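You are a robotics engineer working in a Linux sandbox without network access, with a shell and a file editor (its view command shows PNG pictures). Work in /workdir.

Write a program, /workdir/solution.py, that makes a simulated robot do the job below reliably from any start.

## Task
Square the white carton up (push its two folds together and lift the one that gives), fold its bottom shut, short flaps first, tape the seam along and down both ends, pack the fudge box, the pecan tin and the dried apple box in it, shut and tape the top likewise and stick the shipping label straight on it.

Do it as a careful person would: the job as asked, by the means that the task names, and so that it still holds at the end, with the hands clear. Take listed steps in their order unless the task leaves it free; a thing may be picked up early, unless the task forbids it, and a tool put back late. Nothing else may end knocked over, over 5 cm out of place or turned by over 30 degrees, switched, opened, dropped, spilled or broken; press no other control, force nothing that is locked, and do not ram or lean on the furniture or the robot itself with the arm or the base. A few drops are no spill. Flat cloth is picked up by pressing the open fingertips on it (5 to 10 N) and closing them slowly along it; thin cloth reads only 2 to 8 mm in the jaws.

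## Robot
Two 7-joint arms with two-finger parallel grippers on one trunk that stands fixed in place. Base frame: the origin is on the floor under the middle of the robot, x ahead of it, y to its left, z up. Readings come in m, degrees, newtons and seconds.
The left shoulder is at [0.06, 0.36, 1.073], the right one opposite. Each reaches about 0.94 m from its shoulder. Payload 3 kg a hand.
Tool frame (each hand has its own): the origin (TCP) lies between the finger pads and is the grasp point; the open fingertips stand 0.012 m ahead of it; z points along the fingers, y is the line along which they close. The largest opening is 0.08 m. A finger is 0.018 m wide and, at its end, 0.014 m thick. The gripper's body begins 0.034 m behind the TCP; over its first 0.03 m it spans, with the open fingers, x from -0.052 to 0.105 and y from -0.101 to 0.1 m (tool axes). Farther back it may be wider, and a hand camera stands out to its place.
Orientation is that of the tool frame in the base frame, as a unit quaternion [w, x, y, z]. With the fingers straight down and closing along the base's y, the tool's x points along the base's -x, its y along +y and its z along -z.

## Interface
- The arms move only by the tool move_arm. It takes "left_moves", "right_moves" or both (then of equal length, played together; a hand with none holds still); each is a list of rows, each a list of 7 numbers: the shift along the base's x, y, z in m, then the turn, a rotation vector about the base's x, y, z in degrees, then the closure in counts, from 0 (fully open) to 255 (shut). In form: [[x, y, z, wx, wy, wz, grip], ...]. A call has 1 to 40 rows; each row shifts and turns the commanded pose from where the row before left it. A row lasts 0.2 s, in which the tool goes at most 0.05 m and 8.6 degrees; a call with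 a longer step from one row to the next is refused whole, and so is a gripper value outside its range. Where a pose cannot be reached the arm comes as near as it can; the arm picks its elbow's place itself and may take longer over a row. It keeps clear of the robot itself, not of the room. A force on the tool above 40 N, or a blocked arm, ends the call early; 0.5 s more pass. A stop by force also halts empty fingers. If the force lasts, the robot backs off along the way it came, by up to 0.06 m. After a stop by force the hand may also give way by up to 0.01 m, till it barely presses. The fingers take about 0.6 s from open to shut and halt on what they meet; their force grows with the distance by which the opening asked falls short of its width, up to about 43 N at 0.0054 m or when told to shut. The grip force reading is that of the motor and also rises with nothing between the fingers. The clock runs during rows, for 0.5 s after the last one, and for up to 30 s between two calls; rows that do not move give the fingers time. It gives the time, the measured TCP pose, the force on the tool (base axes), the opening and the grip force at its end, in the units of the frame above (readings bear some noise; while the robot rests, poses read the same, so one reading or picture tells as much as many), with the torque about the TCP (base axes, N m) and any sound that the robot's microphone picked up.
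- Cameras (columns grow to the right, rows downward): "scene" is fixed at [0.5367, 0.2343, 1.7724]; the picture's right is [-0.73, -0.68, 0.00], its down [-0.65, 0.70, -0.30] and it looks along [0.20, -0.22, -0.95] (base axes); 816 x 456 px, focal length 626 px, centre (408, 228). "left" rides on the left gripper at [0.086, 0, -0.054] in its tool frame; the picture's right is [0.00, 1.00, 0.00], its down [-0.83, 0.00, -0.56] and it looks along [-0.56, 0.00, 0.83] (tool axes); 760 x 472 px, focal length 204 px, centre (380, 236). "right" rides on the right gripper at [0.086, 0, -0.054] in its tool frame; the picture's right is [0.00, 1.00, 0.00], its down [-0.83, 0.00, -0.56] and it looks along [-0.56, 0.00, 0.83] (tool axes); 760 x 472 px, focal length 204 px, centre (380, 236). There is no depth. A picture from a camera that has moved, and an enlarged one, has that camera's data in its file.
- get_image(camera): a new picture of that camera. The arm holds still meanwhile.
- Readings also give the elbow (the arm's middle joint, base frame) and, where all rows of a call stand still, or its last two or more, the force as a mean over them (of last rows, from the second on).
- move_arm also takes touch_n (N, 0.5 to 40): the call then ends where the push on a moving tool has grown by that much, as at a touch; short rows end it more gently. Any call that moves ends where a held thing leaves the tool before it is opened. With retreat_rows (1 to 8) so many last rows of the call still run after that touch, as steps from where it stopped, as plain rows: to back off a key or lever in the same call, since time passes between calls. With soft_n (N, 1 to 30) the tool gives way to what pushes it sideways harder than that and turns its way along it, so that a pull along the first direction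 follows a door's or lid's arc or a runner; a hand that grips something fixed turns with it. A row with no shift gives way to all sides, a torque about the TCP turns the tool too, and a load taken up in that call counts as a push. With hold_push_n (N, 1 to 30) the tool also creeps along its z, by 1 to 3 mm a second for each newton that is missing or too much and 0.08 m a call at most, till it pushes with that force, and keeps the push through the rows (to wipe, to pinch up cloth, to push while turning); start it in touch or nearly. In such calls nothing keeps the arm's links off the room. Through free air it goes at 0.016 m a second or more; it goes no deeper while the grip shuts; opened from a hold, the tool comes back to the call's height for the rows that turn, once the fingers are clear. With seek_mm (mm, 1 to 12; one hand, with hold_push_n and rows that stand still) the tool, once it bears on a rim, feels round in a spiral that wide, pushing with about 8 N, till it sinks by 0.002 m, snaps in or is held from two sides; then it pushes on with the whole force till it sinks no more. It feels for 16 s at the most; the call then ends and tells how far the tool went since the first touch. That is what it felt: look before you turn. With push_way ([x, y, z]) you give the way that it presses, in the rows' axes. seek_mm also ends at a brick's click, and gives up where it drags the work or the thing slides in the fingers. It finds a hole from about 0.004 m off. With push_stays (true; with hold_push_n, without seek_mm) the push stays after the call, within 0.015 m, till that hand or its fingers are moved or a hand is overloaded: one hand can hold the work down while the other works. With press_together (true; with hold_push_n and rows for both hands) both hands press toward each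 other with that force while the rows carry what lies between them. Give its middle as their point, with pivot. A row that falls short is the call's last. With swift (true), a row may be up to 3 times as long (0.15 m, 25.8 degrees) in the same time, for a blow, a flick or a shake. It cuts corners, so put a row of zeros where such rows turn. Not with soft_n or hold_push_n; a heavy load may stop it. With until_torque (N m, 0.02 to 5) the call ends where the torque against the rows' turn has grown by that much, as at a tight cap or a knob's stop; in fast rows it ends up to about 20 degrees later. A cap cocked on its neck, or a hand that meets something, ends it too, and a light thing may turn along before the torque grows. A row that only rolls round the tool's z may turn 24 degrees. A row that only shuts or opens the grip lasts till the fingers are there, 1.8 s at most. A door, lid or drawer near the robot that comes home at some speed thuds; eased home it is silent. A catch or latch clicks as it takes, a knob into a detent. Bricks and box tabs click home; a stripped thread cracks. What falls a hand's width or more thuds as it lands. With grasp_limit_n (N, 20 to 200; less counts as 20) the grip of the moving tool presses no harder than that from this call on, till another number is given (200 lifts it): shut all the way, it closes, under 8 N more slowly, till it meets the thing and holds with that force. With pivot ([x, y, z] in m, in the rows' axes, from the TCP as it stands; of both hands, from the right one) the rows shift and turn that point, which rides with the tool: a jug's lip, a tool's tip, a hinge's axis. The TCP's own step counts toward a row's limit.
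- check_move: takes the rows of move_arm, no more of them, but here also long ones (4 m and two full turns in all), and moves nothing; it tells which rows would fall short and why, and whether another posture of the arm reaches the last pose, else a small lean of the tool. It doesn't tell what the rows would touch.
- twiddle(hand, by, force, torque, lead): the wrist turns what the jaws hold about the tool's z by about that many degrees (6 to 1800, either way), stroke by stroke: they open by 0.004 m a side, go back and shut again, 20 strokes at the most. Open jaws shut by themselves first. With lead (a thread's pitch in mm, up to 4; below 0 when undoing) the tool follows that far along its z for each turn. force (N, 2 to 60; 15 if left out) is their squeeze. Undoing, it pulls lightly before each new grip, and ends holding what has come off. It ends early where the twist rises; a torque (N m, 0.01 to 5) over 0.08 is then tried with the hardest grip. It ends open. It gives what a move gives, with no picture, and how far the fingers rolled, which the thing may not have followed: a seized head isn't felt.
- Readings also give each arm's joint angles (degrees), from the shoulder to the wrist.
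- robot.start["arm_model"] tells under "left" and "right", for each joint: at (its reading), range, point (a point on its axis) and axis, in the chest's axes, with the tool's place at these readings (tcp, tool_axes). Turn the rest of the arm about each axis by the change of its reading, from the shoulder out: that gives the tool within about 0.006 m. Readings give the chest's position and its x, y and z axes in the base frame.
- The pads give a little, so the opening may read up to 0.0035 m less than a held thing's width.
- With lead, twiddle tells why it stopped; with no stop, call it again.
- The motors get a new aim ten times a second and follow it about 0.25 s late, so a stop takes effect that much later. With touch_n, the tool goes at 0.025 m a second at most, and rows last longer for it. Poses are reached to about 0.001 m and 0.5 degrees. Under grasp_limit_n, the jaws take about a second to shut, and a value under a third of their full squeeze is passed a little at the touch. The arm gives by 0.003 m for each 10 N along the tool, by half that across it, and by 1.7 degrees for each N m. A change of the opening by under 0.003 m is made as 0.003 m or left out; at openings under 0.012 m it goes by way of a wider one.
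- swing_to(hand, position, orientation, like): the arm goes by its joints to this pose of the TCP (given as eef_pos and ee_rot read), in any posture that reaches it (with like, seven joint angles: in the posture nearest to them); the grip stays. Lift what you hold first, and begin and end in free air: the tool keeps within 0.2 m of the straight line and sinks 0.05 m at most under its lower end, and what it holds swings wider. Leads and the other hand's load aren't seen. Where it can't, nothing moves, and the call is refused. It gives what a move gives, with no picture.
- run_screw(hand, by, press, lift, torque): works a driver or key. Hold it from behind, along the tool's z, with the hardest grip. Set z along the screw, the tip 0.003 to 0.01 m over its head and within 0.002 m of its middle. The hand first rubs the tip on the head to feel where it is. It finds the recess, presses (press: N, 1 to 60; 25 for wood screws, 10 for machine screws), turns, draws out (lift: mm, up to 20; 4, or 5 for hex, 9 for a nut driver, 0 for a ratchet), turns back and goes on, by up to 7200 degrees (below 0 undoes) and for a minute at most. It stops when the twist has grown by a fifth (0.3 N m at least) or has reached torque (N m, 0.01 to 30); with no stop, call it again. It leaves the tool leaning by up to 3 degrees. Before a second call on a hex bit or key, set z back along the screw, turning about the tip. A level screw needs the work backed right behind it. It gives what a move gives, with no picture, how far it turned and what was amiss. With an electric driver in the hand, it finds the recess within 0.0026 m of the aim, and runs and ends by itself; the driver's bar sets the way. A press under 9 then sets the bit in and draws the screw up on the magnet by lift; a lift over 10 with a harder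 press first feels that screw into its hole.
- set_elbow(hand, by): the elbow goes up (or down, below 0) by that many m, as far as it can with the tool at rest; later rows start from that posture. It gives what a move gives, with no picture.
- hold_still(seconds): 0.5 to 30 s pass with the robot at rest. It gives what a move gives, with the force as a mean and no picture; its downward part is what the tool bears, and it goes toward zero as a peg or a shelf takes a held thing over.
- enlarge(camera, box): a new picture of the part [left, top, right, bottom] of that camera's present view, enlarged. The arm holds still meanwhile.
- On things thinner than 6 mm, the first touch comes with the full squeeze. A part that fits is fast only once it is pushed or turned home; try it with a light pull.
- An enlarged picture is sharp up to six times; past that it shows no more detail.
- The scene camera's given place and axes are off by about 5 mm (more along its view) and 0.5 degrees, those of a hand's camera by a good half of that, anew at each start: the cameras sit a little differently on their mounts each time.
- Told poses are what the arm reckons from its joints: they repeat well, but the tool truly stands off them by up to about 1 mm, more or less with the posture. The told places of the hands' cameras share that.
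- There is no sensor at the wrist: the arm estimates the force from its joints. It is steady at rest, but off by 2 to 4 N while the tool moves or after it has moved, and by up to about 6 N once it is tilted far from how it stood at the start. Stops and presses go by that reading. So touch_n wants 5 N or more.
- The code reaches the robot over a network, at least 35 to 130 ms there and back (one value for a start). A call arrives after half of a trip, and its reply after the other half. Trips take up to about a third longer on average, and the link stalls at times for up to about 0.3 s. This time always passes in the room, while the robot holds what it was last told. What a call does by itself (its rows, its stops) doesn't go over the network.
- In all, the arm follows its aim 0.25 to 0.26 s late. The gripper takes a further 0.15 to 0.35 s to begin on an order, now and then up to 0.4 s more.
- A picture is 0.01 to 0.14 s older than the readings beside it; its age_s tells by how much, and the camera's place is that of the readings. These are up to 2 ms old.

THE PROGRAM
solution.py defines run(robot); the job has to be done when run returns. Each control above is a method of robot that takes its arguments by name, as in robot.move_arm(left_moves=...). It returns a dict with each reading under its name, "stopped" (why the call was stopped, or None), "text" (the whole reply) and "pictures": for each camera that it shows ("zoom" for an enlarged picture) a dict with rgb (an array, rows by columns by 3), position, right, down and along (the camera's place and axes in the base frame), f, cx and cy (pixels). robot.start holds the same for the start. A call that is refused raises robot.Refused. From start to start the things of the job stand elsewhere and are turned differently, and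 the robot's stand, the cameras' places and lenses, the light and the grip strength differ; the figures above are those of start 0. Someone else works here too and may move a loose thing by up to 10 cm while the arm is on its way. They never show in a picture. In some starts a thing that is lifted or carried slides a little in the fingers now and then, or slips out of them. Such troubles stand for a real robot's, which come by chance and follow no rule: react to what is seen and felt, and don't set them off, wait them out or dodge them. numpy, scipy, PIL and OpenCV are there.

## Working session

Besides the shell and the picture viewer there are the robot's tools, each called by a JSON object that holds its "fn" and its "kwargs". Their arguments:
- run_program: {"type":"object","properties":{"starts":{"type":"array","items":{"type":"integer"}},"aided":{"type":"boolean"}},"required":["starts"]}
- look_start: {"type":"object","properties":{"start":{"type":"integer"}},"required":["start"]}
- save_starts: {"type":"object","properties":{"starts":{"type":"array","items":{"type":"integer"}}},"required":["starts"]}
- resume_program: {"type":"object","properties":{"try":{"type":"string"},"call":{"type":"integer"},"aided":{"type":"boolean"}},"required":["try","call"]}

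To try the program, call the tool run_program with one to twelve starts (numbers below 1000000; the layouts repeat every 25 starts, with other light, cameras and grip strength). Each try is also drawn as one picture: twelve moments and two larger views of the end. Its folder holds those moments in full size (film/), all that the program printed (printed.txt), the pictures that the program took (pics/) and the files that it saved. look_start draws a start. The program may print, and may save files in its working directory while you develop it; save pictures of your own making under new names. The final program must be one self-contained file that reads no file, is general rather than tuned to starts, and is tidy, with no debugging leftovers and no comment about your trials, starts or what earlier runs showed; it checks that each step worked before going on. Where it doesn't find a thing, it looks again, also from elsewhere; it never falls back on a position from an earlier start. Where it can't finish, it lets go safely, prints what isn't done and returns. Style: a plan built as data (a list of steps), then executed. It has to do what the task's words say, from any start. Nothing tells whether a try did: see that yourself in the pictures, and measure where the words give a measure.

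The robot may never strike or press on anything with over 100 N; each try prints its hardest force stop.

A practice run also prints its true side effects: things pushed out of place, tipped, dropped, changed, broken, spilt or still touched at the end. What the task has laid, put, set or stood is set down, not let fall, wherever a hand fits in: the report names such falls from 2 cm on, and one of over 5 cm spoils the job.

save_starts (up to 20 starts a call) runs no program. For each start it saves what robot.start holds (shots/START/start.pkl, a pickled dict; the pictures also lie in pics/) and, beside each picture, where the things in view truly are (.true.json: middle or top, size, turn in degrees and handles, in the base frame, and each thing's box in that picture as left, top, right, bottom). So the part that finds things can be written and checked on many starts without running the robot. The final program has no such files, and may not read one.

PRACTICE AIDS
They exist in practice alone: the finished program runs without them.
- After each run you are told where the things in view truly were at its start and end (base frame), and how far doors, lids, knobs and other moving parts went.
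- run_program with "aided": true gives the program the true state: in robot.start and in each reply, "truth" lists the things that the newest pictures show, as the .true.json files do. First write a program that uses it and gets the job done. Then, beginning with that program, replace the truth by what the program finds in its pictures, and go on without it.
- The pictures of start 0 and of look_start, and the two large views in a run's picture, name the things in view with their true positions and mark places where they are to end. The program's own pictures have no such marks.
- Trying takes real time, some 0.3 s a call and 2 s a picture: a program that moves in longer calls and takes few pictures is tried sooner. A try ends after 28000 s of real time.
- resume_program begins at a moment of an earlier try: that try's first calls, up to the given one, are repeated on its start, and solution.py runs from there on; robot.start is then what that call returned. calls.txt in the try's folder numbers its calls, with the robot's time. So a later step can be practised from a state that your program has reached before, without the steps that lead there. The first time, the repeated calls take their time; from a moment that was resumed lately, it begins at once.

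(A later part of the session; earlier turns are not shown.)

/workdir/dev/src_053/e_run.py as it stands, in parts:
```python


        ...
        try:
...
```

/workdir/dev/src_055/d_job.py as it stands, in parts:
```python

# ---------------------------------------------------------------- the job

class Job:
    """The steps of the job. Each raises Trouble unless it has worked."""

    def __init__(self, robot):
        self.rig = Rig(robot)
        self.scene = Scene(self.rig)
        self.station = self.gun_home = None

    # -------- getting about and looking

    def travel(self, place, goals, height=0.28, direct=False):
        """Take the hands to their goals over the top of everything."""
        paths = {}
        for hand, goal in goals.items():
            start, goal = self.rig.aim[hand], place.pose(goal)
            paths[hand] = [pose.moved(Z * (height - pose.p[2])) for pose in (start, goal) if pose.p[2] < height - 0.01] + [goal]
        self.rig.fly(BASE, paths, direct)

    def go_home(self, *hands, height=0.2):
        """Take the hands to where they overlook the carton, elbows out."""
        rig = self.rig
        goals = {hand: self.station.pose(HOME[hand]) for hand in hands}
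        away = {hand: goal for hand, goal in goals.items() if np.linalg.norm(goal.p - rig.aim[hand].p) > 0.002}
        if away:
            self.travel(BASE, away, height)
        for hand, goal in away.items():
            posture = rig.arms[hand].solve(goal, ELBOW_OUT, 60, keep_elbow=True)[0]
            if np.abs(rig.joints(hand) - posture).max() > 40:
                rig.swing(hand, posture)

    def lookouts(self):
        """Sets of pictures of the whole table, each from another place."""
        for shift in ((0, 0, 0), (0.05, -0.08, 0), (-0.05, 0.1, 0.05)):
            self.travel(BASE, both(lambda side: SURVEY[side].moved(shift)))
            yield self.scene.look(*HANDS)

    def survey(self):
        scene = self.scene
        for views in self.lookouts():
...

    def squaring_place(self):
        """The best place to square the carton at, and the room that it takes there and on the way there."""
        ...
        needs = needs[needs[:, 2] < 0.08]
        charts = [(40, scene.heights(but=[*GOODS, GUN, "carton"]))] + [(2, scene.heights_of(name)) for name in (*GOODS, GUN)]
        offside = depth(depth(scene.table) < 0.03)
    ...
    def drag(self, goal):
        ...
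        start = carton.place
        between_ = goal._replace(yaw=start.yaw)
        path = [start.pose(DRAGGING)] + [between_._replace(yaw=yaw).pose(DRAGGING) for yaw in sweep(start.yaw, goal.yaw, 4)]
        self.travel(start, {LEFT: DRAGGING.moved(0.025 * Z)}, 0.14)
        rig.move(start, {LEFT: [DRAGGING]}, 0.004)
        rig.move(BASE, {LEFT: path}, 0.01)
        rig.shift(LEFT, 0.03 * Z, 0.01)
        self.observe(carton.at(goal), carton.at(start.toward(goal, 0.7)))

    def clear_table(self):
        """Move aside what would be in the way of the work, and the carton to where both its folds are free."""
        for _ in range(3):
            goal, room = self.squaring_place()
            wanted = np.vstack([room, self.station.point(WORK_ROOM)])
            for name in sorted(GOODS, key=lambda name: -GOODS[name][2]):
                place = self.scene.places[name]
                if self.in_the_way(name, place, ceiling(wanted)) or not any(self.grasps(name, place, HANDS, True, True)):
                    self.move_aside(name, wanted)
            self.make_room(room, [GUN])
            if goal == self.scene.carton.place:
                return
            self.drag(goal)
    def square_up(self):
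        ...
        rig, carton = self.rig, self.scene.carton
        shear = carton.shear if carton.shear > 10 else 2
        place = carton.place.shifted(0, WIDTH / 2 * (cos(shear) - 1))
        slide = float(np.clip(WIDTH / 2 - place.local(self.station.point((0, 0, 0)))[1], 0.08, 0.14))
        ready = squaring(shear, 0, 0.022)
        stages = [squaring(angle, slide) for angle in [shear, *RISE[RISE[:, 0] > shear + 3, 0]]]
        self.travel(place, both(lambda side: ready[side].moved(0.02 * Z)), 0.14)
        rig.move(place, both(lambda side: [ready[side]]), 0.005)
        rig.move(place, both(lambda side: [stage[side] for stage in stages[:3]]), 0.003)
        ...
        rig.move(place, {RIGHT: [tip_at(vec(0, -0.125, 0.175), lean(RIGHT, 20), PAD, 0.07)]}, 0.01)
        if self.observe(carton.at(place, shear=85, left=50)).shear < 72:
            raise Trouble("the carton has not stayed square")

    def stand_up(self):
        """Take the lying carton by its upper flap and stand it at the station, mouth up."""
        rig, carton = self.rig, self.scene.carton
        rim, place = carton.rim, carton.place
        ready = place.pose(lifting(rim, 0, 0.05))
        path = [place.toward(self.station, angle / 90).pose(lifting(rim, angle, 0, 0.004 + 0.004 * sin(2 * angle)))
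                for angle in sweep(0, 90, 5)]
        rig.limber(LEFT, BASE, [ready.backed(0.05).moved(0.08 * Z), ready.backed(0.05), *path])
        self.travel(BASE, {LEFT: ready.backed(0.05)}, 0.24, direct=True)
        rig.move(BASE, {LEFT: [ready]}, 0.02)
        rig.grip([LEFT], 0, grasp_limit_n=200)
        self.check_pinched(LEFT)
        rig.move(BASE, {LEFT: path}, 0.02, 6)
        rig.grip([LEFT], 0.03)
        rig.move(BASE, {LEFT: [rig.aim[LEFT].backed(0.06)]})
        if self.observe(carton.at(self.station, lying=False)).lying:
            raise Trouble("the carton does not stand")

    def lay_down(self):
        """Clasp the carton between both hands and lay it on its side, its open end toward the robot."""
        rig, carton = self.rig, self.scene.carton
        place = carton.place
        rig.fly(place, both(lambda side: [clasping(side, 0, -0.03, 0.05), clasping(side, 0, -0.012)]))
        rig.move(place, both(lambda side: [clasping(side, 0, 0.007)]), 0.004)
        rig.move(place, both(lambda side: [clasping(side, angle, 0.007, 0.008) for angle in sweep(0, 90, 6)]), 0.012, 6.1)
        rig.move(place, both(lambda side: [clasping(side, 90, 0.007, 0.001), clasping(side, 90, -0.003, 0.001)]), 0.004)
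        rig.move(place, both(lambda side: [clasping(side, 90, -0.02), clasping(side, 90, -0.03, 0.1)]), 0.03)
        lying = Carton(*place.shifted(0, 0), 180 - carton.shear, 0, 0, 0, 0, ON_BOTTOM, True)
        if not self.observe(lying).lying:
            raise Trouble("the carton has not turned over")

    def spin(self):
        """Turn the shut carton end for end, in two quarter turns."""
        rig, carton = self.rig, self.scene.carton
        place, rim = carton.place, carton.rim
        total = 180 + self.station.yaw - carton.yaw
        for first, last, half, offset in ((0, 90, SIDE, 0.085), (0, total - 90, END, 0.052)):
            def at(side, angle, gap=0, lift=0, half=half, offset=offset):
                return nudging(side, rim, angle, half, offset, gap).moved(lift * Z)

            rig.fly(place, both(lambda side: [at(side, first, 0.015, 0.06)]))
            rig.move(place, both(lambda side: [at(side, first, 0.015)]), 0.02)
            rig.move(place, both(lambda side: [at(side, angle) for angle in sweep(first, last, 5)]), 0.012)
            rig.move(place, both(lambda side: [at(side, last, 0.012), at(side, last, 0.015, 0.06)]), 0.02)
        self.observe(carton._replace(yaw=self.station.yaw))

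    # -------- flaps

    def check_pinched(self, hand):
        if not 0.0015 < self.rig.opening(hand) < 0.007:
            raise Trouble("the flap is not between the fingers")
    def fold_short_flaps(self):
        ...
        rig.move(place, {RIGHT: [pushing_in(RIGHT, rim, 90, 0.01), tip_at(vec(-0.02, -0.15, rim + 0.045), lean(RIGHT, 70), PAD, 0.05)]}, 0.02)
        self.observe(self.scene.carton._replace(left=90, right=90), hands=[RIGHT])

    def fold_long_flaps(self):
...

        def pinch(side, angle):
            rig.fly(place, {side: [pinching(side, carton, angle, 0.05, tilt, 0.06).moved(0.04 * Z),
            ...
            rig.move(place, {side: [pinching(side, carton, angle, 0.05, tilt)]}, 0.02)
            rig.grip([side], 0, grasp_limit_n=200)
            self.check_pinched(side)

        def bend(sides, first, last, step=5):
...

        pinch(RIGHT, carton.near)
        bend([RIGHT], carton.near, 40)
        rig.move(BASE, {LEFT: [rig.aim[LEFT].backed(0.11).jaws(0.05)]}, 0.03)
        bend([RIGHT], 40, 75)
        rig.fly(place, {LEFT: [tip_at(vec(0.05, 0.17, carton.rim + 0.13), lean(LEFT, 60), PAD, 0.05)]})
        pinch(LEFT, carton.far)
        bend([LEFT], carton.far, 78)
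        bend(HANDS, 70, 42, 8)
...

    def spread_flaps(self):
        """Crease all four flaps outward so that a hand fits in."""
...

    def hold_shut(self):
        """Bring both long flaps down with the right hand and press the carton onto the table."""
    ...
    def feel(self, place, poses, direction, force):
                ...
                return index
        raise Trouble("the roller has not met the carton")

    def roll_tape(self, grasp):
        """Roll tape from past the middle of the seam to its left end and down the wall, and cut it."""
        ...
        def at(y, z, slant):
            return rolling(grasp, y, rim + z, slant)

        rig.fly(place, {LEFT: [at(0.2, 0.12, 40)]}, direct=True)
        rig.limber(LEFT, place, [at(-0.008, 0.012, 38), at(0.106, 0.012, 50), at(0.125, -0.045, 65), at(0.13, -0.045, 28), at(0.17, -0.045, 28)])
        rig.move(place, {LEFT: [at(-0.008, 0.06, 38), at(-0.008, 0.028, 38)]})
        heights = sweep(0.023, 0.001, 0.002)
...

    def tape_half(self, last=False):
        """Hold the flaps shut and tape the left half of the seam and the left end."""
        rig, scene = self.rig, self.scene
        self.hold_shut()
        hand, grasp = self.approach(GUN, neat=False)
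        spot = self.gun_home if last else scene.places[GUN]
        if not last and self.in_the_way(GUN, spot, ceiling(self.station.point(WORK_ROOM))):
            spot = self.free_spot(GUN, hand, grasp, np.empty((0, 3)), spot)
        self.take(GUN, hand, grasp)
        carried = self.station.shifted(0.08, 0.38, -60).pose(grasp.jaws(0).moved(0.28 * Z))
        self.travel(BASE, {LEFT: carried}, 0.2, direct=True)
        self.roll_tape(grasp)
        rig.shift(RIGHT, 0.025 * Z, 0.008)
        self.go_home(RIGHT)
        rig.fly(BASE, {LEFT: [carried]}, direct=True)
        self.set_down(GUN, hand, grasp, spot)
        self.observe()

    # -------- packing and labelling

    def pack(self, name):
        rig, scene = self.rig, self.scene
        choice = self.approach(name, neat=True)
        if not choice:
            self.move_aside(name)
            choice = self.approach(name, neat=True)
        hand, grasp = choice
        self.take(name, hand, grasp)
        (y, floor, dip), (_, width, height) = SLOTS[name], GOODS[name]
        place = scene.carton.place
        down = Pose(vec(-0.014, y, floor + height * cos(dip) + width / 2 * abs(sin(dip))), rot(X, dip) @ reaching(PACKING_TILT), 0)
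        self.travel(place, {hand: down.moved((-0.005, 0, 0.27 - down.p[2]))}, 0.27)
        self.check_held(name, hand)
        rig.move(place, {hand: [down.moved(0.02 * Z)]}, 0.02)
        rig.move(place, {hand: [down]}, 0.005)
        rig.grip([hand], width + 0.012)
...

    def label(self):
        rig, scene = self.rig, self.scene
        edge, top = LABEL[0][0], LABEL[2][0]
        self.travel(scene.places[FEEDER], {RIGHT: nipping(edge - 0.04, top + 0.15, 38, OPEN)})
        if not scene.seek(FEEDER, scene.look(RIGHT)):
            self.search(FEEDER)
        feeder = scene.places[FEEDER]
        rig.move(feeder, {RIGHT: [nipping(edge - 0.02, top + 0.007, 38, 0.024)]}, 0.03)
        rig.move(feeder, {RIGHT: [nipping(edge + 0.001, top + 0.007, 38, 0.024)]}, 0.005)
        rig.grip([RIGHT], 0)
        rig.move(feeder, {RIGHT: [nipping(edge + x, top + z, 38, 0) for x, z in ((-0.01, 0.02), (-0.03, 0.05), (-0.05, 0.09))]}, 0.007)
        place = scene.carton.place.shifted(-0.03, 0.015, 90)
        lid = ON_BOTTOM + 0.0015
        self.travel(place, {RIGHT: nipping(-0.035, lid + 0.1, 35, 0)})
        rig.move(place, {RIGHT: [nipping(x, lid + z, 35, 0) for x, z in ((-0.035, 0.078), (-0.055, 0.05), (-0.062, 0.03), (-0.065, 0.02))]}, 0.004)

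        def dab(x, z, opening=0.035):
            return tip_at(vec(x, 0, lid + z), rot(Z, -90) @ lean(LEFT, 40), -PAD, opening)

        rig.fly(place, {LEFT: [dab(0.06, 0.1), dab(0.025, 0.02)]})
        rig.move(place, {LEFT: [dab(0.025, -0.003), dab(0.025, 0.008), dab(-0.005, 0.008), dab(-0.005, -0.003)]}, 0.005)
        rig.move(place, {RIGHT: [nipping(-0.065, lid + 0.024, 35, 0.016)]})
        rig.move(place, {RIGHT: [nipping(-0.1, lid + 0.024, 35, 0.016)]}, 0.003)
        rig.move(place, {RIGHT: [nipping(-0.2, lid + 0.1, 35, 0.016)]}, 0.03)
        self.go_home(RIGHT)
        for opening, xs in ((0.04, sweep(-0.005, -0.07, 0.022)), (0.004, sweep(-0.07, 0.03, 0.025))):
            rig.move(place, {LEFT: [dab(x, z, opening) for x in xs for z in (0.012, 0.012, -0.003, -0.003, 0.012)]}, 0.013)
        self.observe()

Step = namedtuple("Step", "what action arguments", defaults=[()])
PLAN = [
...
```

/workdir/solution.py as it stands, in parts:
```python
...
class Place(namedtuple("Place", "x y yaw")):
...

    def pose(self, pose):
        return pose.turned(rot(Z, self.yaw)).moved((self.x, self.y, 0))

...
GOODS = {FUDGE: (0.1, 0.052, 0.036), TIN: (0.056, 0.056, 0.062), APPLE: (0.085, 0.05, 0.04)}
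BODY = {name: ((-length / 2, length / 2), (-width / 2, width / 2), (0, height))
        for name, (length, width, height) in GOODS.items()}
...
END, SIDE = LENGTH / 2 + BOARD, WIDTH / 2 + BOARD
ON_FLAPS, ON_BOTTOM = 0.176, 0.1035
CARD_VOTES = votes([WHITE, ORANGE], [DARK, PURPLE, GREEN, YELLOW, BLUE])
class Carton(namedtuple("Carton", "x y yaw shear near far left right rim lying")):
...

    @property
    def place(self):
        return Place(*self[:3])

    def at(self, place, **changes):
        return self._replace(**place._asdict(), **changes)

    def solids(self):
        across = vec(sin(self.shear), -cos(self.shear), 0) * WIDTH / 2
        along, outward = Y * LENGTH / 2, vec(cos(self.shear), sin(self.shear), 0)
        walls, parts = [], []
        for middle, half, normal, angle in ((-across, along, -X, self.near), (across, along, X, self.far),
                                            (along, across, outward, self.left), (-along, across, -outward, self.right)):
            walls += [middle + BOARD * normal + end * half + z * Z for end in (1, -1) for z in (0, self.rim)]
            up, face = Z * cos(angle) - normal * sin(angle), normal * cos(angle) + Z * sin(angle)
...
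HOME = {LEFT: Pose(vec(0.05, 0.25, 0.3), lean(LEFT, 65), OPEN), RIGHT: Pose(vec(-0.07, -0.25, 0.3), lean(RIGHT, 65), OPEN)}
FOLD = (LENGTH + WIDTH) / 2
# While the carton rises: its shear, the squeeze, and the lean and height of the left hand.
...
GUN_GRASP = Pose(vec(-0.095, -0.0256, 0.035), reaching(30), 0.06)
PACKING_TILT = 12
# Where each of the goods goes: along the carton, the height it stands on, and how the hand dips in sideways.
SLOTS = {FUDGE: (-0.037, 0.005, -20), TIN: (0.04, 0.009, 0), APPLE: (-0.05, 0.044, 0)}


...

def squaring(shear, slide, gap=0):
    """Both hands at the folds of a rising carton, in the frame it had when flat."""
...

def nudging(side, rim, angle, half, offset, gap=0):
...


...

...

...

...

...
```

View /workdir/v/a.png

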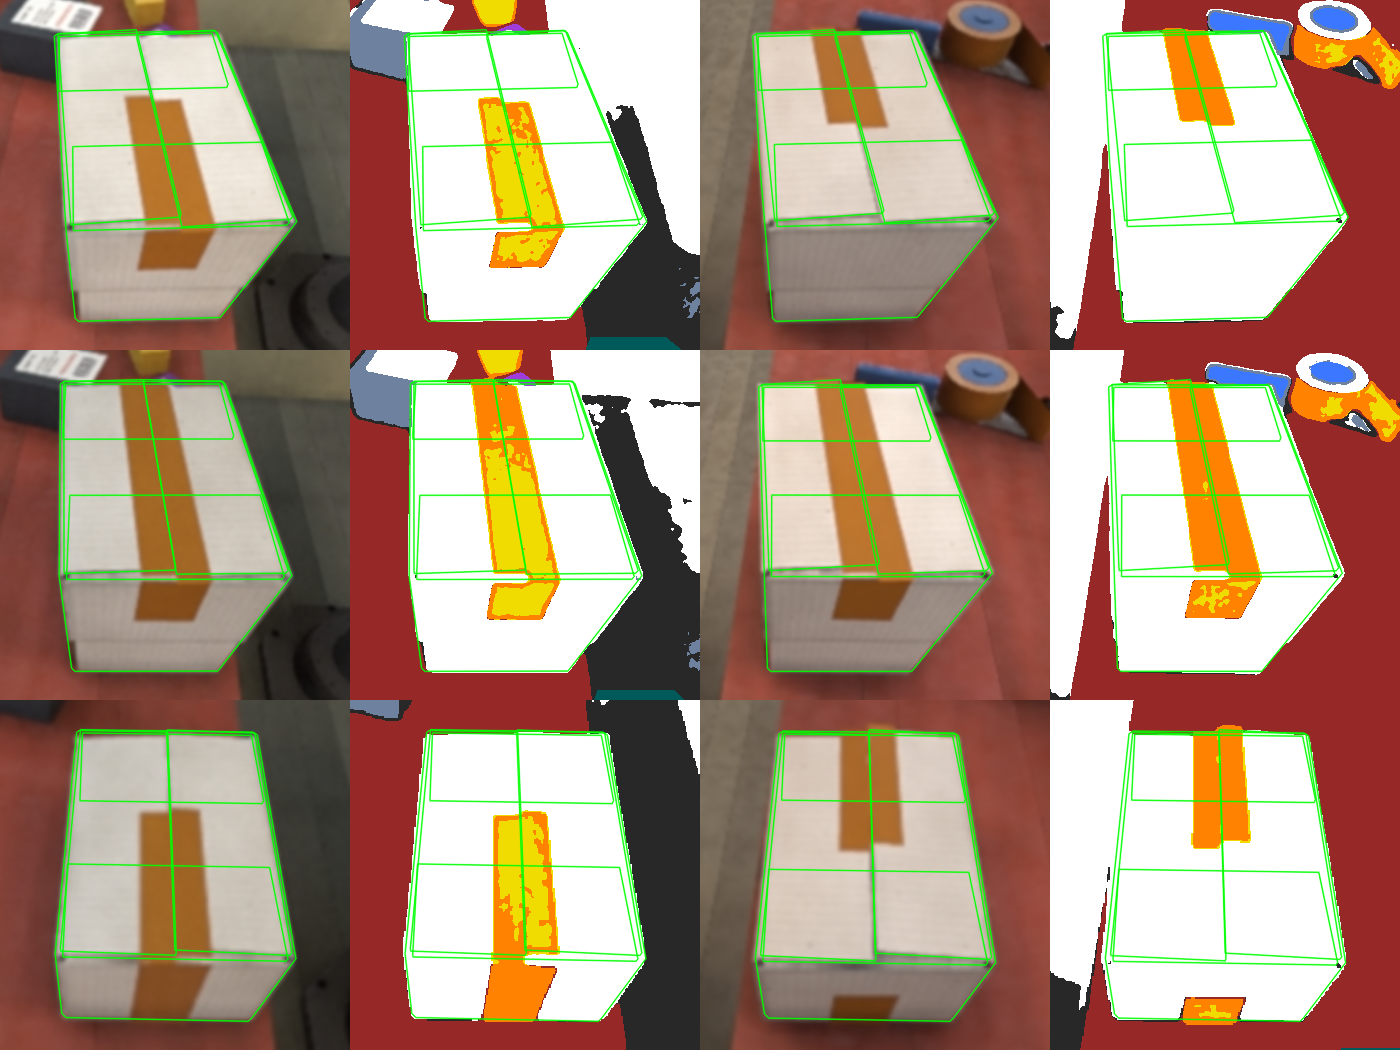

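```bash
cd /workdir && cp src/d_job.py dev/d_job_old.py && cat > src/d_hand.py <<'E'


# ---------------------------------------------------------------- getting about, looking, and moving loose things

Hold = namedtuple("Hold", "name hand grasp")
NOWHERE = np.empty((0, 3))
EASY = 3


class Handling:
    """What the steps of the job have in common."""

    def __init__(self, robot):
        self.rig = Rig(robot)
        self.scene = Scene(self.rig)
        self.station = self.gun_home = self.held = None
        self.lost, self.outcomes, self.views = set(), [], {}

    def travel(self, place, goals, height=0.28, **options):
        """Take the hands to their goals over the top of everything."""
        self.rig.fly(BASE, {hand: over(self.rig.aim[hand], place.pose(goal), height) for hand, goal in goals.items()}, **options)

    def go_home(self, *hands):
        """Take the hands to where they overlook the carton, elbows out."""
        rig = self.rig
        goals = {hand: self.station.pose(HOME[hand]) for hand in hands}
        goals = {hand: goal for hand, goal in goals.items() if np.linalg.norm(goal.p - rig.aim[hand].p) > 0.002}
        postures = {hand: rig.arms[hand].solve(goal, ELBOW_OUT, 60, keep_elbow=True)[0] for hand, goal in goals.items()}
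        for hand, goal in goals.items():
            if rig.route(hand, over(rig.aim[hand], goal, 0.2))[1] > 5 * EASY:
                self.rise(hand)
                rig.swing(hand, goal, postures[hand])
        if goals:
            self.travel(BASE, goals, 0.2)
        for hand, goal in goals.items():
            if np.abs(rig.joints(hand) - postures[hand]).max() > 40:
                rig.swing(hand, goal, postures[hand])

    def rise(self, hand):
        with suppress(Trouble):
            self.rig.shift(hand, max(0, 0.3 - self.rig.aim[hand].p[2]) * Z)

    def lookouts(self):
        """Sets of pictures of the table, each from another place."""
        posts = [(self.station, PEERING, 0)] if self.station else []
        for place, poses, shift in posts + [(BASE, SURVEY, shift) for shift in (0, (0.05, -0.08, 0), (-0.05, 0.1, 0.05))]:
            self.travel(place, {hand: pose.moved(shift) for hand, pose in poses.items()})
            yield self.scene.look(*HANDS)

    def observe(self, *guesses, hands=HANDS):
        """Look at the carton with free hands and tell how it is, starting from guesses."""
        scene = self.scene
        self.go_home(*hands)
        views = scene.look(*hands)
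        scene.carton = scene.fit_carton(views, guesses or [scene.carton, *self.outcomes])[0]
        self.views, self.outcomes = dict(zip(hands, views)), []
        return scene.carton

    # -------- after a mishap

    def let_go(self):
        """Set down what is held and take both hands off the work."""
        rig = self.rig
        for _ in range(3):
            if self.held:
                with suppress(Trouble):
                    rig.grip([self.held.hand], 0)
                    self.set_down(self.scene.things[self.held.name].place)
        if self.held:
            self.lose()
        for hand in HANDS:
            with suppress(Trouble):
                rig.grip([hand], min(OPEN, rig.opening(hand) + 0.02))
                if rig.aim[hand].p[2] < 0.27:
                    rig.move(BASE, {hand: [rig.aim[hand].backed(0.045)]}, 0.015)
            self.rise(hand)

    def lose(self):
        self.lost.add(self.held.name)
        self.held = None

    def recover(self):
        """See how the carton is now, and find what has been lost."""
        if self.station:
            self.observe()
        for name in list(self.lost):
            if not any(self.scene.seek(name, views, lost=True) for views in self.lookouts()):
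                raise Trouble(f"the {name} is not to be found")
            self.lost.remove(name)
            self.observe()

    def sight(self, name, *hands):
        """Look at a thing where it is thought to be and tell how it lies."""
        if not self.scene.seek(name, self.scene.look(*hands)):
            self.lost.add(name)
            raise Trouble(f"the {name} is not where it should be")
        return self.scene.things[name]

    # -------- choosing grasps and places

    def feasible(self, hand, pose, chart):
        """Whether the hand can take a pose near the table, whose heights the chart gives."""
        points = hand_points(pose)
        return (points[:, 2] > cells(chart, points) + 0.003).all() and self.rig.arms[hand].reaches(pose)

    def holds(self, thing, neat, hands=(RIGHT, LEFT)):
        """The feasible ways to take a thing, best first. A neat one serves for packing it or taping with it."""
        chart = self.scene.heights(but=[thing.name], margin=0.005)
        if neat and thing.name == GUN:
            hands = [LEFT] if self.station.local(thing.pose(GUN_GRASP).p)[1] > 0.1 else []
        elif neat:
            chart[footprint(self.station.point(block((-0.135, 0.135), (-0.2, 0.2), [0])))] = ON_FLAPS
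        return (Hold(thing.name, hand, grasp) for grasp in grasps(thing, neat) for hand in hands
                if self.feasible(hand, thing.pose(grasp), chart))

    def onward(self, hold, neat):
        """The poses that follow the hover over a thing."""
        pose = self.scene.things[hold.name].pose(hold.grasp)
        return [pose, *over(pose, self.station.pose(CARRYING if hold.name == GUN else packing(0, 0.07, 0)), 0.2)] if neat else [pose]

    def choose_hold(self, name, neat):
        """The best way to take a thing that the arm can go through with, if there is one."""
        rig = self.rig
        for hold in islice(self.holds(self.scene.things[name], neat), 30):
            then = self.onward(hold, neat)
            if rig.route(hold.hand, over(rig.aim[hold.hand], hovering(then[0])), then)[1] < EASY:
                return hold
        return None

    def free_spot(self, hold, room):
        """The nearest place out of the way where a thing can be set down and taken again neatly."""
        (name, hand, grasp), scene, rig = hold, self.scene, self.rig
        thing, room = scene.things[name], [self.station.point(WORK_ROOM), room]
        if name != GUN:
            room.append(hand_points(scene.things[GUN].pose(GUN_GRASP)))
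        limit, inland = cv2.erode(ceiling(np.vstack(room)), np.ones((5, 5))), depth(scene.table) > 0.02
        chart, crowded = (scene.heights(but=[name], margin=margin) for margin in (0.01, 0.01 if name == GUN else 0.04))
        spots = [Place(x, y, thing.yaw + turn) for x, y, _ in GRID[::4, ::4][(inland & (crowded == 0) & (limit > 0))[::4, ::4]]
                 for turn in (range(-180, 180, 20) if name == GUN else range(-90, 91, 30))]
        roof = thing.resting(BASE).roof()
        for spot in sorted(spots, key=lambda spot: spot.distance(thing) + 0.001 * abs(spot.yaw - thing.yaw)):
            top, pose = spot.point(roof), spot.pose(grasp)
            if (cells(inland, top).mean() > 0.93 and not cells(crowded, top).any() and not pokes(top, limit)
                    and self.feasible(hand, pose, chart) and rig.route(hand, [hovering(pose)], [pose], direct=True)[1] < EASY
                    and any(rig.arms[later.hand].slack(spot.pose(later.grasp)) > 0.02 and self.handy(later, spot)
                            for later in self.holds(thing.resting(spot), True, [hand]))):
                return spot
        raise Trouble(f"there is no room for the {name}")

    def handy(self, hold, spot):
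        """Whether a thing that lies at the spot points a way that suits the wrist."""
        heading = spot.pose(hold.grasp).R[:, 0] @ rot(Z, self.station.yaw)
        return abs(wrap(math.degrees(math.atan2(heading[1], heading[0])) + (60 if hold.name == GUN else 20 * hold.hand))) < (35 if hold.name == GUN else 65)

    # -------- taking and setting down

    def approach(self, name, neat):
        """Hover over a thing that is seen to lie still, and tell how to take it."""
        for _ in range(4):
            thing, hold = self.scene.things[name], self.choose_hold(name, neat)
            if not hold:
                raise Trouble(f"the {name} can't be reached")
            then, other = self.onward(hold, neat), -hold.hand
            if hold.hand * self.station.local(then[0].p)[1] < 0.1:
                self.travel(BASE, {other: SURVEY[other].moved((-0.15, 0.2 * other, 0))})
            self.travel(BASE, {hold.hand: hovering(then[0])}, then=then)
            seen = self.sight(name, *HANDS if thing.askew else [hold.hand])
            turn = wrap(seen.yaw - thing.yaw, thing.period)
            if seen.place.distance(thing) < 0.02 and abs(turn) < 15 and seen.stance == thing.stance:
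                self.scene.things[name] = seen.turned_to(thing.yaw + turn)
                return hold
        raise Trouble(f"the {name} does not stay in its place")

    def check_held(self):
        name, hand, _ = self.held
        if abs(self.rig.opening(hand) - (np.ptp(HANDLE[:, 1]) if name == GUN else self.scene.things[name].size[1])) > 0.018:
            self.lose()
            raise Trouble(f"the {name} is not in the hand")

    def take(self, hold):
        (name, hand, grasp), rig = hold, self.rig
        thing = self.scene.things[name]
        if name == GUN:
            self.gun_home = self.gun_home or thing.place
        rig.move(thing, {hand: [grasp.moved(lift * Z) for lift in (0.05, 0.02, 0.008, 0)]}, 0.02)
        self.held = hold
        rig.grip([hand], 0, grasp_limit_n=200 if name == GUN else 20)
        self.check_held()
        rig.shift(hand, 0.02 * Z, 0.01)

    def carry(self, goal):
        """Take what is held to a pose of the hand, just over the things on the way."""
        (name, hand, grasp), rig = self.held, self.rig
        load = (self.scene.things[name].resting(BASE).roof() * (1, 1, 0) - grasp.p) @ grasp.R
        chart, height = self.scene.heights(but=[name], margin=0.02), 0
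        for pose in [rig.aim[hand], *between(rig.aim[hand], goal)]:
            points = np.vstack([load, HAND_POINTS]) @ pose.R.T + pose.p
            height = max(height, pose.p[2] + (cells(chart, points) - points[:, 2]).max() + 0.03)
        self.travel(BASE, {hand: goal.jaws(0)}, height, direct=True)
        self.check_held()

    def set_down(self, spot):
        self.check_held()
        (name, hand, grasp), rig = self.held, self.rig
        if name == GUN and (rig.aim[hand].R @ grasp.R.T)[2, 2] < 0.7:
            self.travel(self.station, {hand: CARRYING}, self.scene.carton.rim + 0.24, direct=True)
        self.carry(spot.pose(grasp.moved(0.02 * Z)))
        rig.move(spot, {hand: [grasp.jaws(0).moved(0.0015 * Z)]}, 0.005)
        rig.grip([hand], grasp.w)
        self.held, self.scene.things[name] = None, self.scene.things[name].resting(spot)
        rig.move(spot, {hand: [grasp.moved(0.03 * Z), grasp.moved(0.11 * Z)]}, 0.03)

    def transfer(self, name, room):
        hold = self.approach(name, neat=False)
        spot = self.free_spot(hold, room)
        self.take(hold)
        self.set_down(spot)
        self.go_home(hold.hand)
        self.go_home(*HANDS)

    def move_aside(self, name, room=NOWHERE):
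        """Move a thing to a handy place outside the room, and first its neighbours if they bar the way to it."""
        scene, thing = self.scene, self.scene.things[name]
        around = np.vstack([room, thing.place.point(lattice(((-0.12, 0.12), (-0.12, 0.12), (0, 0)), 0.015))])
        for other in sorted((scene.things[other] for other in LOOSE if other != name), key=thing.place.distance):
            if (thing.place.distance(other) < 0.2 and not scene.carton.holds(other)
                    and not self.choose_hold(name, False) and self.choose_hold(other.name, False)):
                self.transfer(other.name, around)
        self.transfer(name, room)

    def make_handy(self, name, room=NOWHERE):
        """See to it that a thing lies outside the room, and so that it can be taken neatly."""
        if pokes(self.scene.things[name].roof(), ceiling(room)) or not self.choose_hold(name, True):
            self.move_aside(name, room)
E
git mv src/d_job.py src/e_job.py 2>/dev/null || mv src/d_job.py src/e_job.py; mv src/e_run.py src/f_run.py
cat > dev/sub.py <<'E'
import glob,re
def path(f): return glob.glob(f'src/{f}_*.py')[0] if len(f)==1 else f
def sub(f,a,b):
    f=path(f);s=open(f).read();assert s.count(a)==1,(f,a,s.count(a));open(f,'w').write(s.replace(a,b))
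def redef(f,name,new,indent='    '):
    f=path(f)
    s=open(f).read();m=re.search(r'^'+indent+'def '+name+r'\(.*?\n(?=\n*(?:'+indent+r'\S|\S|\Z))',s,re.S|re.M);assert m,name
    new=new.strip('\n');open(f,'w').write(s[:m.start()]+new+'\n'+s[m.end():] if new else s[:m.start()]+s[m.end():].lstrip('\n'))
E
cat > v/t1.py <<'E'
exec(open('dev/sub.py').read())
s=open('src/e_job.py').read()
a=s.index('    def squaring_place');b=s.index('Step = namedtuple')
head='''

# ---------------------------------------------------------------- the job

class Job(Handling):
    """The steps of the job. Each raises Trouble unless it has worked, and can then be begun again."""

    def survey(self):
        scene = self.scene
        for views in self.lookouts():
            scene.chart_table(views)
            if not scene.carton:
                scene.seek_flat_carton(views)
            missing = [name for name in KINDS if name not in scene.things and not scene.seek(name, views)]
            if scene.carton and not missing:
                scene.chart_clutter(views)
                self.station = self.choose_station()
                return
        raise Trouble("not found: " + ", ".join(missing or ["carton"]))

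    def choose_station(self):
        """The place to work on the carton: well on the table, clear of fixed things and within reach."""
        scene = self.scene
        spots = GRID[(GRID[..., 0] > 0.54) & (GRID[..., 0] < 0.82) & (abs(GRID[..., 1] - 0.15) < 0.25)][::3]
        fixed = scene.heights(but=[*LOOSE, "carton"])
        loose = [scene.heights_of(name) for name in LOOSE]
        needed = ceiling(np.vstack([scene.things[GUN].roof(), hand_points(scene.things[GUN].pose(GUN_GRASP)),
                                    hand_points(scene.things[FEEDER].pose(peeling(-0.02, 0, 0.024)))]))
        stretch = np.linalg.norm(spots[:, :2] - self.rig.arms[RIGHT].shoulder[:2], axis=1)
        choices = []
        for yaw in range(-15, 26, 5):
            room, lid = (spots[:, None] + points @ rot(Z, yaw).T for points in (WORK_ROOM, LID))
            feet = spots[:, None] + block((-0.095, 0.095), (-END, END), [0]) @ rot(Z, yaw).T
            cost = 60 * np.maximum(0, stretch - 0.79) + 15 * abs(spots[:, 0] - 0.67) + 10 * abs(spots[:, 1] - 0.13) + 0.03 * abs(yaw)
            cost += 3 * (cells(fixed, room) > room[..., 2]).sum(axis=1) + 500 * cells(depth(~scene.table), feet).max(axis=1)
            cost += sum((cells(chart, room) > room[..., 2]).any(axis=1) for chart in loose) + 4 * pokes(lid, needed)
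            choices.append((cost.min(), Place(*spots[cost.argmin(), :2], yaw)))
        return min(choices)[1]

    # -------- squaring and turning the carton

'''
open('src/e_job.py','w').write(head+s[a:b].rstrip('\n')+'\n')
sub('e','''[(40, scene.heights(but=[*GOODS, GUN, "carton"]))] + [(2, scene.heights_of(name)) for name in (*GOODS, GUN)]''','''[(40, scene.heights(but=[*LOOSE, "carton"]))] + [(2, scene.heights_of(name)) for name in LOOSE]''')
sub('e','''        between_ = goal._replace(yaw=start.yaw)
        path = [start.pose(DRAGGING)] + [between_._replace(''','''        path = [start.pose(DRAGGING)] + [goal._replace(''')
sub('e','''        self.travel(start, {LEFT: DRAGGING.moved(0.025 * Z)}, 0.14)
''','''        self.outcomes = [carton.at(start.toward(goal, part)) for part in (0.4, 0.7, 1)]
        self.travel(start, {LEFT: DRAGGING.moved(0.025 * Z)}, 0.14)
''')
sub('e','''self.observe(carton.at(goal), carton.at(start.toward(goal, 0.7)))''','''self.observe(*self.outcomes[1:])''')
redef('e','clear_table','''
    def clear_table(self):
        """Move aside what would be in the way of the work, and the carton to where both its folds are free."""
        for _ in range(3):
            goal, room = self.squaring_place()
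            for name in sorted(GOODS, key=lambda name: -GOODS[name][2]):
                self.make_handy(name, np.vstack([room, self.station.point(WORK_ROOM)]))
            self.make_handy(GUN, room)
            if goal == self.scene.carton.place or self.scene.carton.shear > 15:
                return
            self.drag(goal)
''')
sub('e','''        shear = carton.shear if carton.shear > 10 else 2
''','''        if carton.shear > SQUARE:
            return
        shear = carton.shear if carton.shear > 15 else 2
''')
sub('e','''        self.travel(place, both(lambda side: ready[side].moved(0.02 * Z)), 0.14)
''','''        self.outcomes = [carton.at(place.shifted(0, WIDTH / 2 - slide), shear=angle) for angle in (40, 85)]
        self.travel(place, both(lambda side: ready[side].moved(0.02 * Z)), 0.14)
''')
sub('e','shear=85, left=50)).shear < 72','shear=85, left=50)).shear < SQUARE')
redef('e','stand_up','''
    def stand_up(self):
        """Take the carton by a long flap and stand it at the station, mouth up."""
        rig, carton = self.rig, self.scene.carton
        rim, place, first = carton.rim, carton.place, 0 if carton.lying else 90
        if not carton.lying and self.in_station():
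            return
        ready = place.pose(lifting(rim, first, 0.05))
        path = [place.toward(self.station, part).pose(lifting(rim, angle, 0, 0.004 + 0.004 * sin(2 * angle)))
                for part, angle in np.linspace((0, first), (1, 90), 19)]
        self.outcomes = [carton.at(place.toward(self.station, part), lying=part < 0.5) for part in (0.4, 0.6, 1)]
        rig.limber(LEFT, [ready.backed(0.05).moved(0.08 * Z), ready.backed(0.05), *path])
        self.travel(BASE, {LEFT: ready.backed(0.05)}, 0.24, direct=True)
        rig.move(BASE, {LEFT: [ready]}, 0.02)
        self.pinch(LEFT)
        rig.move(BASE, {LEFT: path}, 0.02, 6)
        rig.grip([LEFT], 0.03)
        rig.move(BASE, {LEFT: [rig.aim[LEFT].backed(0.06)]})
        if self.observe(*self.outcomes[::2]).lying or not self.in_station():
            raise Trouble("the carton does not stand in its place")

    def in_station(self):
        carton = self.scene.carton
        return self.station.distance(carton) < 0.03 and abs(carton.yaw - self.station.yaw) < 12
''')
sub('e','''        place = carton.place
        rig.fly(place, both(lambda side: [clasping''','''        if carton.lying:
            return
        place = carton.place
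        self.outcomes = [Carton(*place, 180 - carton.shear, 0, 0, 0, 0, ON_BOTTOM, True)]
        rig.fly(place, both(lambda side: [clasping''')
sub('e','''        lying = Carton(*place.shifted(0, 0), 180 - carton.shear, 0, 0, 0, 0, ON_BOTTOM, True)
        if not self.observe(lying).lying:''','''        if not self.observe().lying:''')
redef('e','spin','''
    def spin(self):
        """Turn the shut carton in two quarter turns so that its taped end comes to the right."""
        rig, carton = self.rig, self.scene.carton
        place = carton.place._replace(yaw=self.station.yaw)
        turned = carton.yaw - place.yaw + 180 * self.taped(RIGHT)
        self.outcomes = [carton._replace(yaw=place.yaw + angle) for angle in (45, 90, 135)]
        for wall, half, offset in ((0, SIDE, 0.085), (90, END, 0.052)):
            at, first = partial(nudging, carton.rim, half, offset), turned - wall
            if first < 80:
                rig.fly(place, {side: [at(side, first, 0.015, 0.06)] for side in HANDS})
                rig.move(place, {side: [at(side, first, 0.015)] for side in HANDS}, 0.02)
                rig.move(place, {side: [at(side, angle) for angle in sweep(first, 90, 5)] for side in HANDS}, 0.012)
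                rig.move(place, {side: [at(side, 90, 0.012), at(side, 90, 0.015, 0.06)] for side in HANDS}, 0.02)
                turned = wall + 90
        self.observe(carton.at(place), *self.outcomes[1:])
        if not self.taped(RIGHT):
            raise Trouble("the carton has not turned round")
''')
redef('e','check_pinched','''
    def pinch(self, *hands):
        self.rig.grip(hands, 0, grasp_limit_n=200)
        if not all(0.0015 < self.rig.opening(hand) < 0.007 for hand in hands):
            raise Trouble("the flap is not between the fingers")
''')
sub('e','''        place, rim = carton.place, carton.rim
        start = {LEFT''','''        if max(carton.near, carton.far) > 25 and min(carton.left, carton.right) > 45:
            return
        place, rim = carton.place, carton.rim
        start = {LEFT''')
sub('e','''        self.observe(self.scene.carton._replace(left=90, right=90), hands=[RIGHT])
''','''        if self.observe(self.scene.carton._replace(left=90, right=90), hands=[RIGHT]).right < 68:
            raise Trouble("the short flaps are not down")
''')
sub('e','def pinch(side, angle):','def seize(side, angle):')
sub('e','''            rig.grip([side], 0, grasp_limit_n=200)
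            self.check_pinched(side)
''','''            self.pinch(side)
''')
sub('e','        pinch(RIGHT, carton.near)','        seize(RIGHT, carton.near)')
sub('e','        pinch(LEFT, carton.far)','        seize(LEFT, carton.far)')
sub('e','bend([RIGHT], 40, 75)','bend([RIGHT], 40, 74)')
sub('e','bend([LEFT], carton.far, 78)','bend([LEFT], carton.far, 75)')
redef('e','spread_flaps','''
    def spread_short_flaps(self):
        """Crease the short flaps outward so that a hand fits in."""
        rig, carton = self.rig, self.scene.carton
        place, rim, first = carton.place, carton.rim, min(0, -carton.left, -carton.right)
        rig.fly(place, both(lambda side: [pushing_out(side, rim, first, 0.015).moved(0.05 * Z)]))
        rig.move(place, both(lambda side: [pushing_out(side, rim, first, 0.012)]), 0.02)
        rig.move(place, both(lambda side: [pushing_out(side, rim, angle) for angle in sweep(first, 120, 6)]), 0.008)
        rig.move(place, both(lambda side: [pushing_out(side, rim, angle) for angle in sweep(105, 60, 15)]
                             + [pushing_out(side, rim, 50, 0.05)]), 0.02)
        if not self.observe(carton._replace(left=-64, right=-64)).spread:
            raise Trouble("the short flaps have not stayed open")

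    def spread_long_flaps(self):
        rig, carton = self.rig, self.scene.carton
        place, start = carton.place, {LEFT: carton.far, RIGHT: carton.near}
        reachable = [angle for angle in range(-60, -35, 5) if rig.arms[LEFT].slack(place.pose(pinching(LEFT, carton, angle, 0, 72))) > 0.02]
        peak = {LEFT: min(reachable, default=-35), RIGHT: -72}

        def clear(side, angle, opening, *shifts):
            return [pinching(side, carton, angle, opening, 72, out).moved(lift * Z) for out, lift in shifts]

        rig.fly(place, both(lambda side: clear(side, start[side], 0.04, (0.04, 0.07))))
        rig.move(place, both(lambda side: clear(side, start[side], 0.04, (0.03, 0.03), (0, 0))), 0.02)
        self.pinch(*HANDS)
        angles = both(lambda side: np.r_[np.linspace(start[side], peak[side], 14), peak[side] * sweep(0.85, 0.5, 0.12)])
        rig.move(place, both(lambda side: [pinching(side, carton, angle, 0, 72) for angle in angles[side]]), 0.015)
        rig.grip(HANDS, 0.03)
        rig.move(place, both(lambda side: clear(side, peak[side] / 2, 0.03, (0.04, 0.01), (0.06, 0.1))), 0.02)
        carton = self.observe(carton._replace(near=peak[RIGHT] / 2, far=peak[LEFT] / 2))
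        if carton.near > -20 or carton.far > -5:
            raise Trouble("the long flaps have not stayed open")
''')
redef('e','hold_shut','''
    def taped(self, side):
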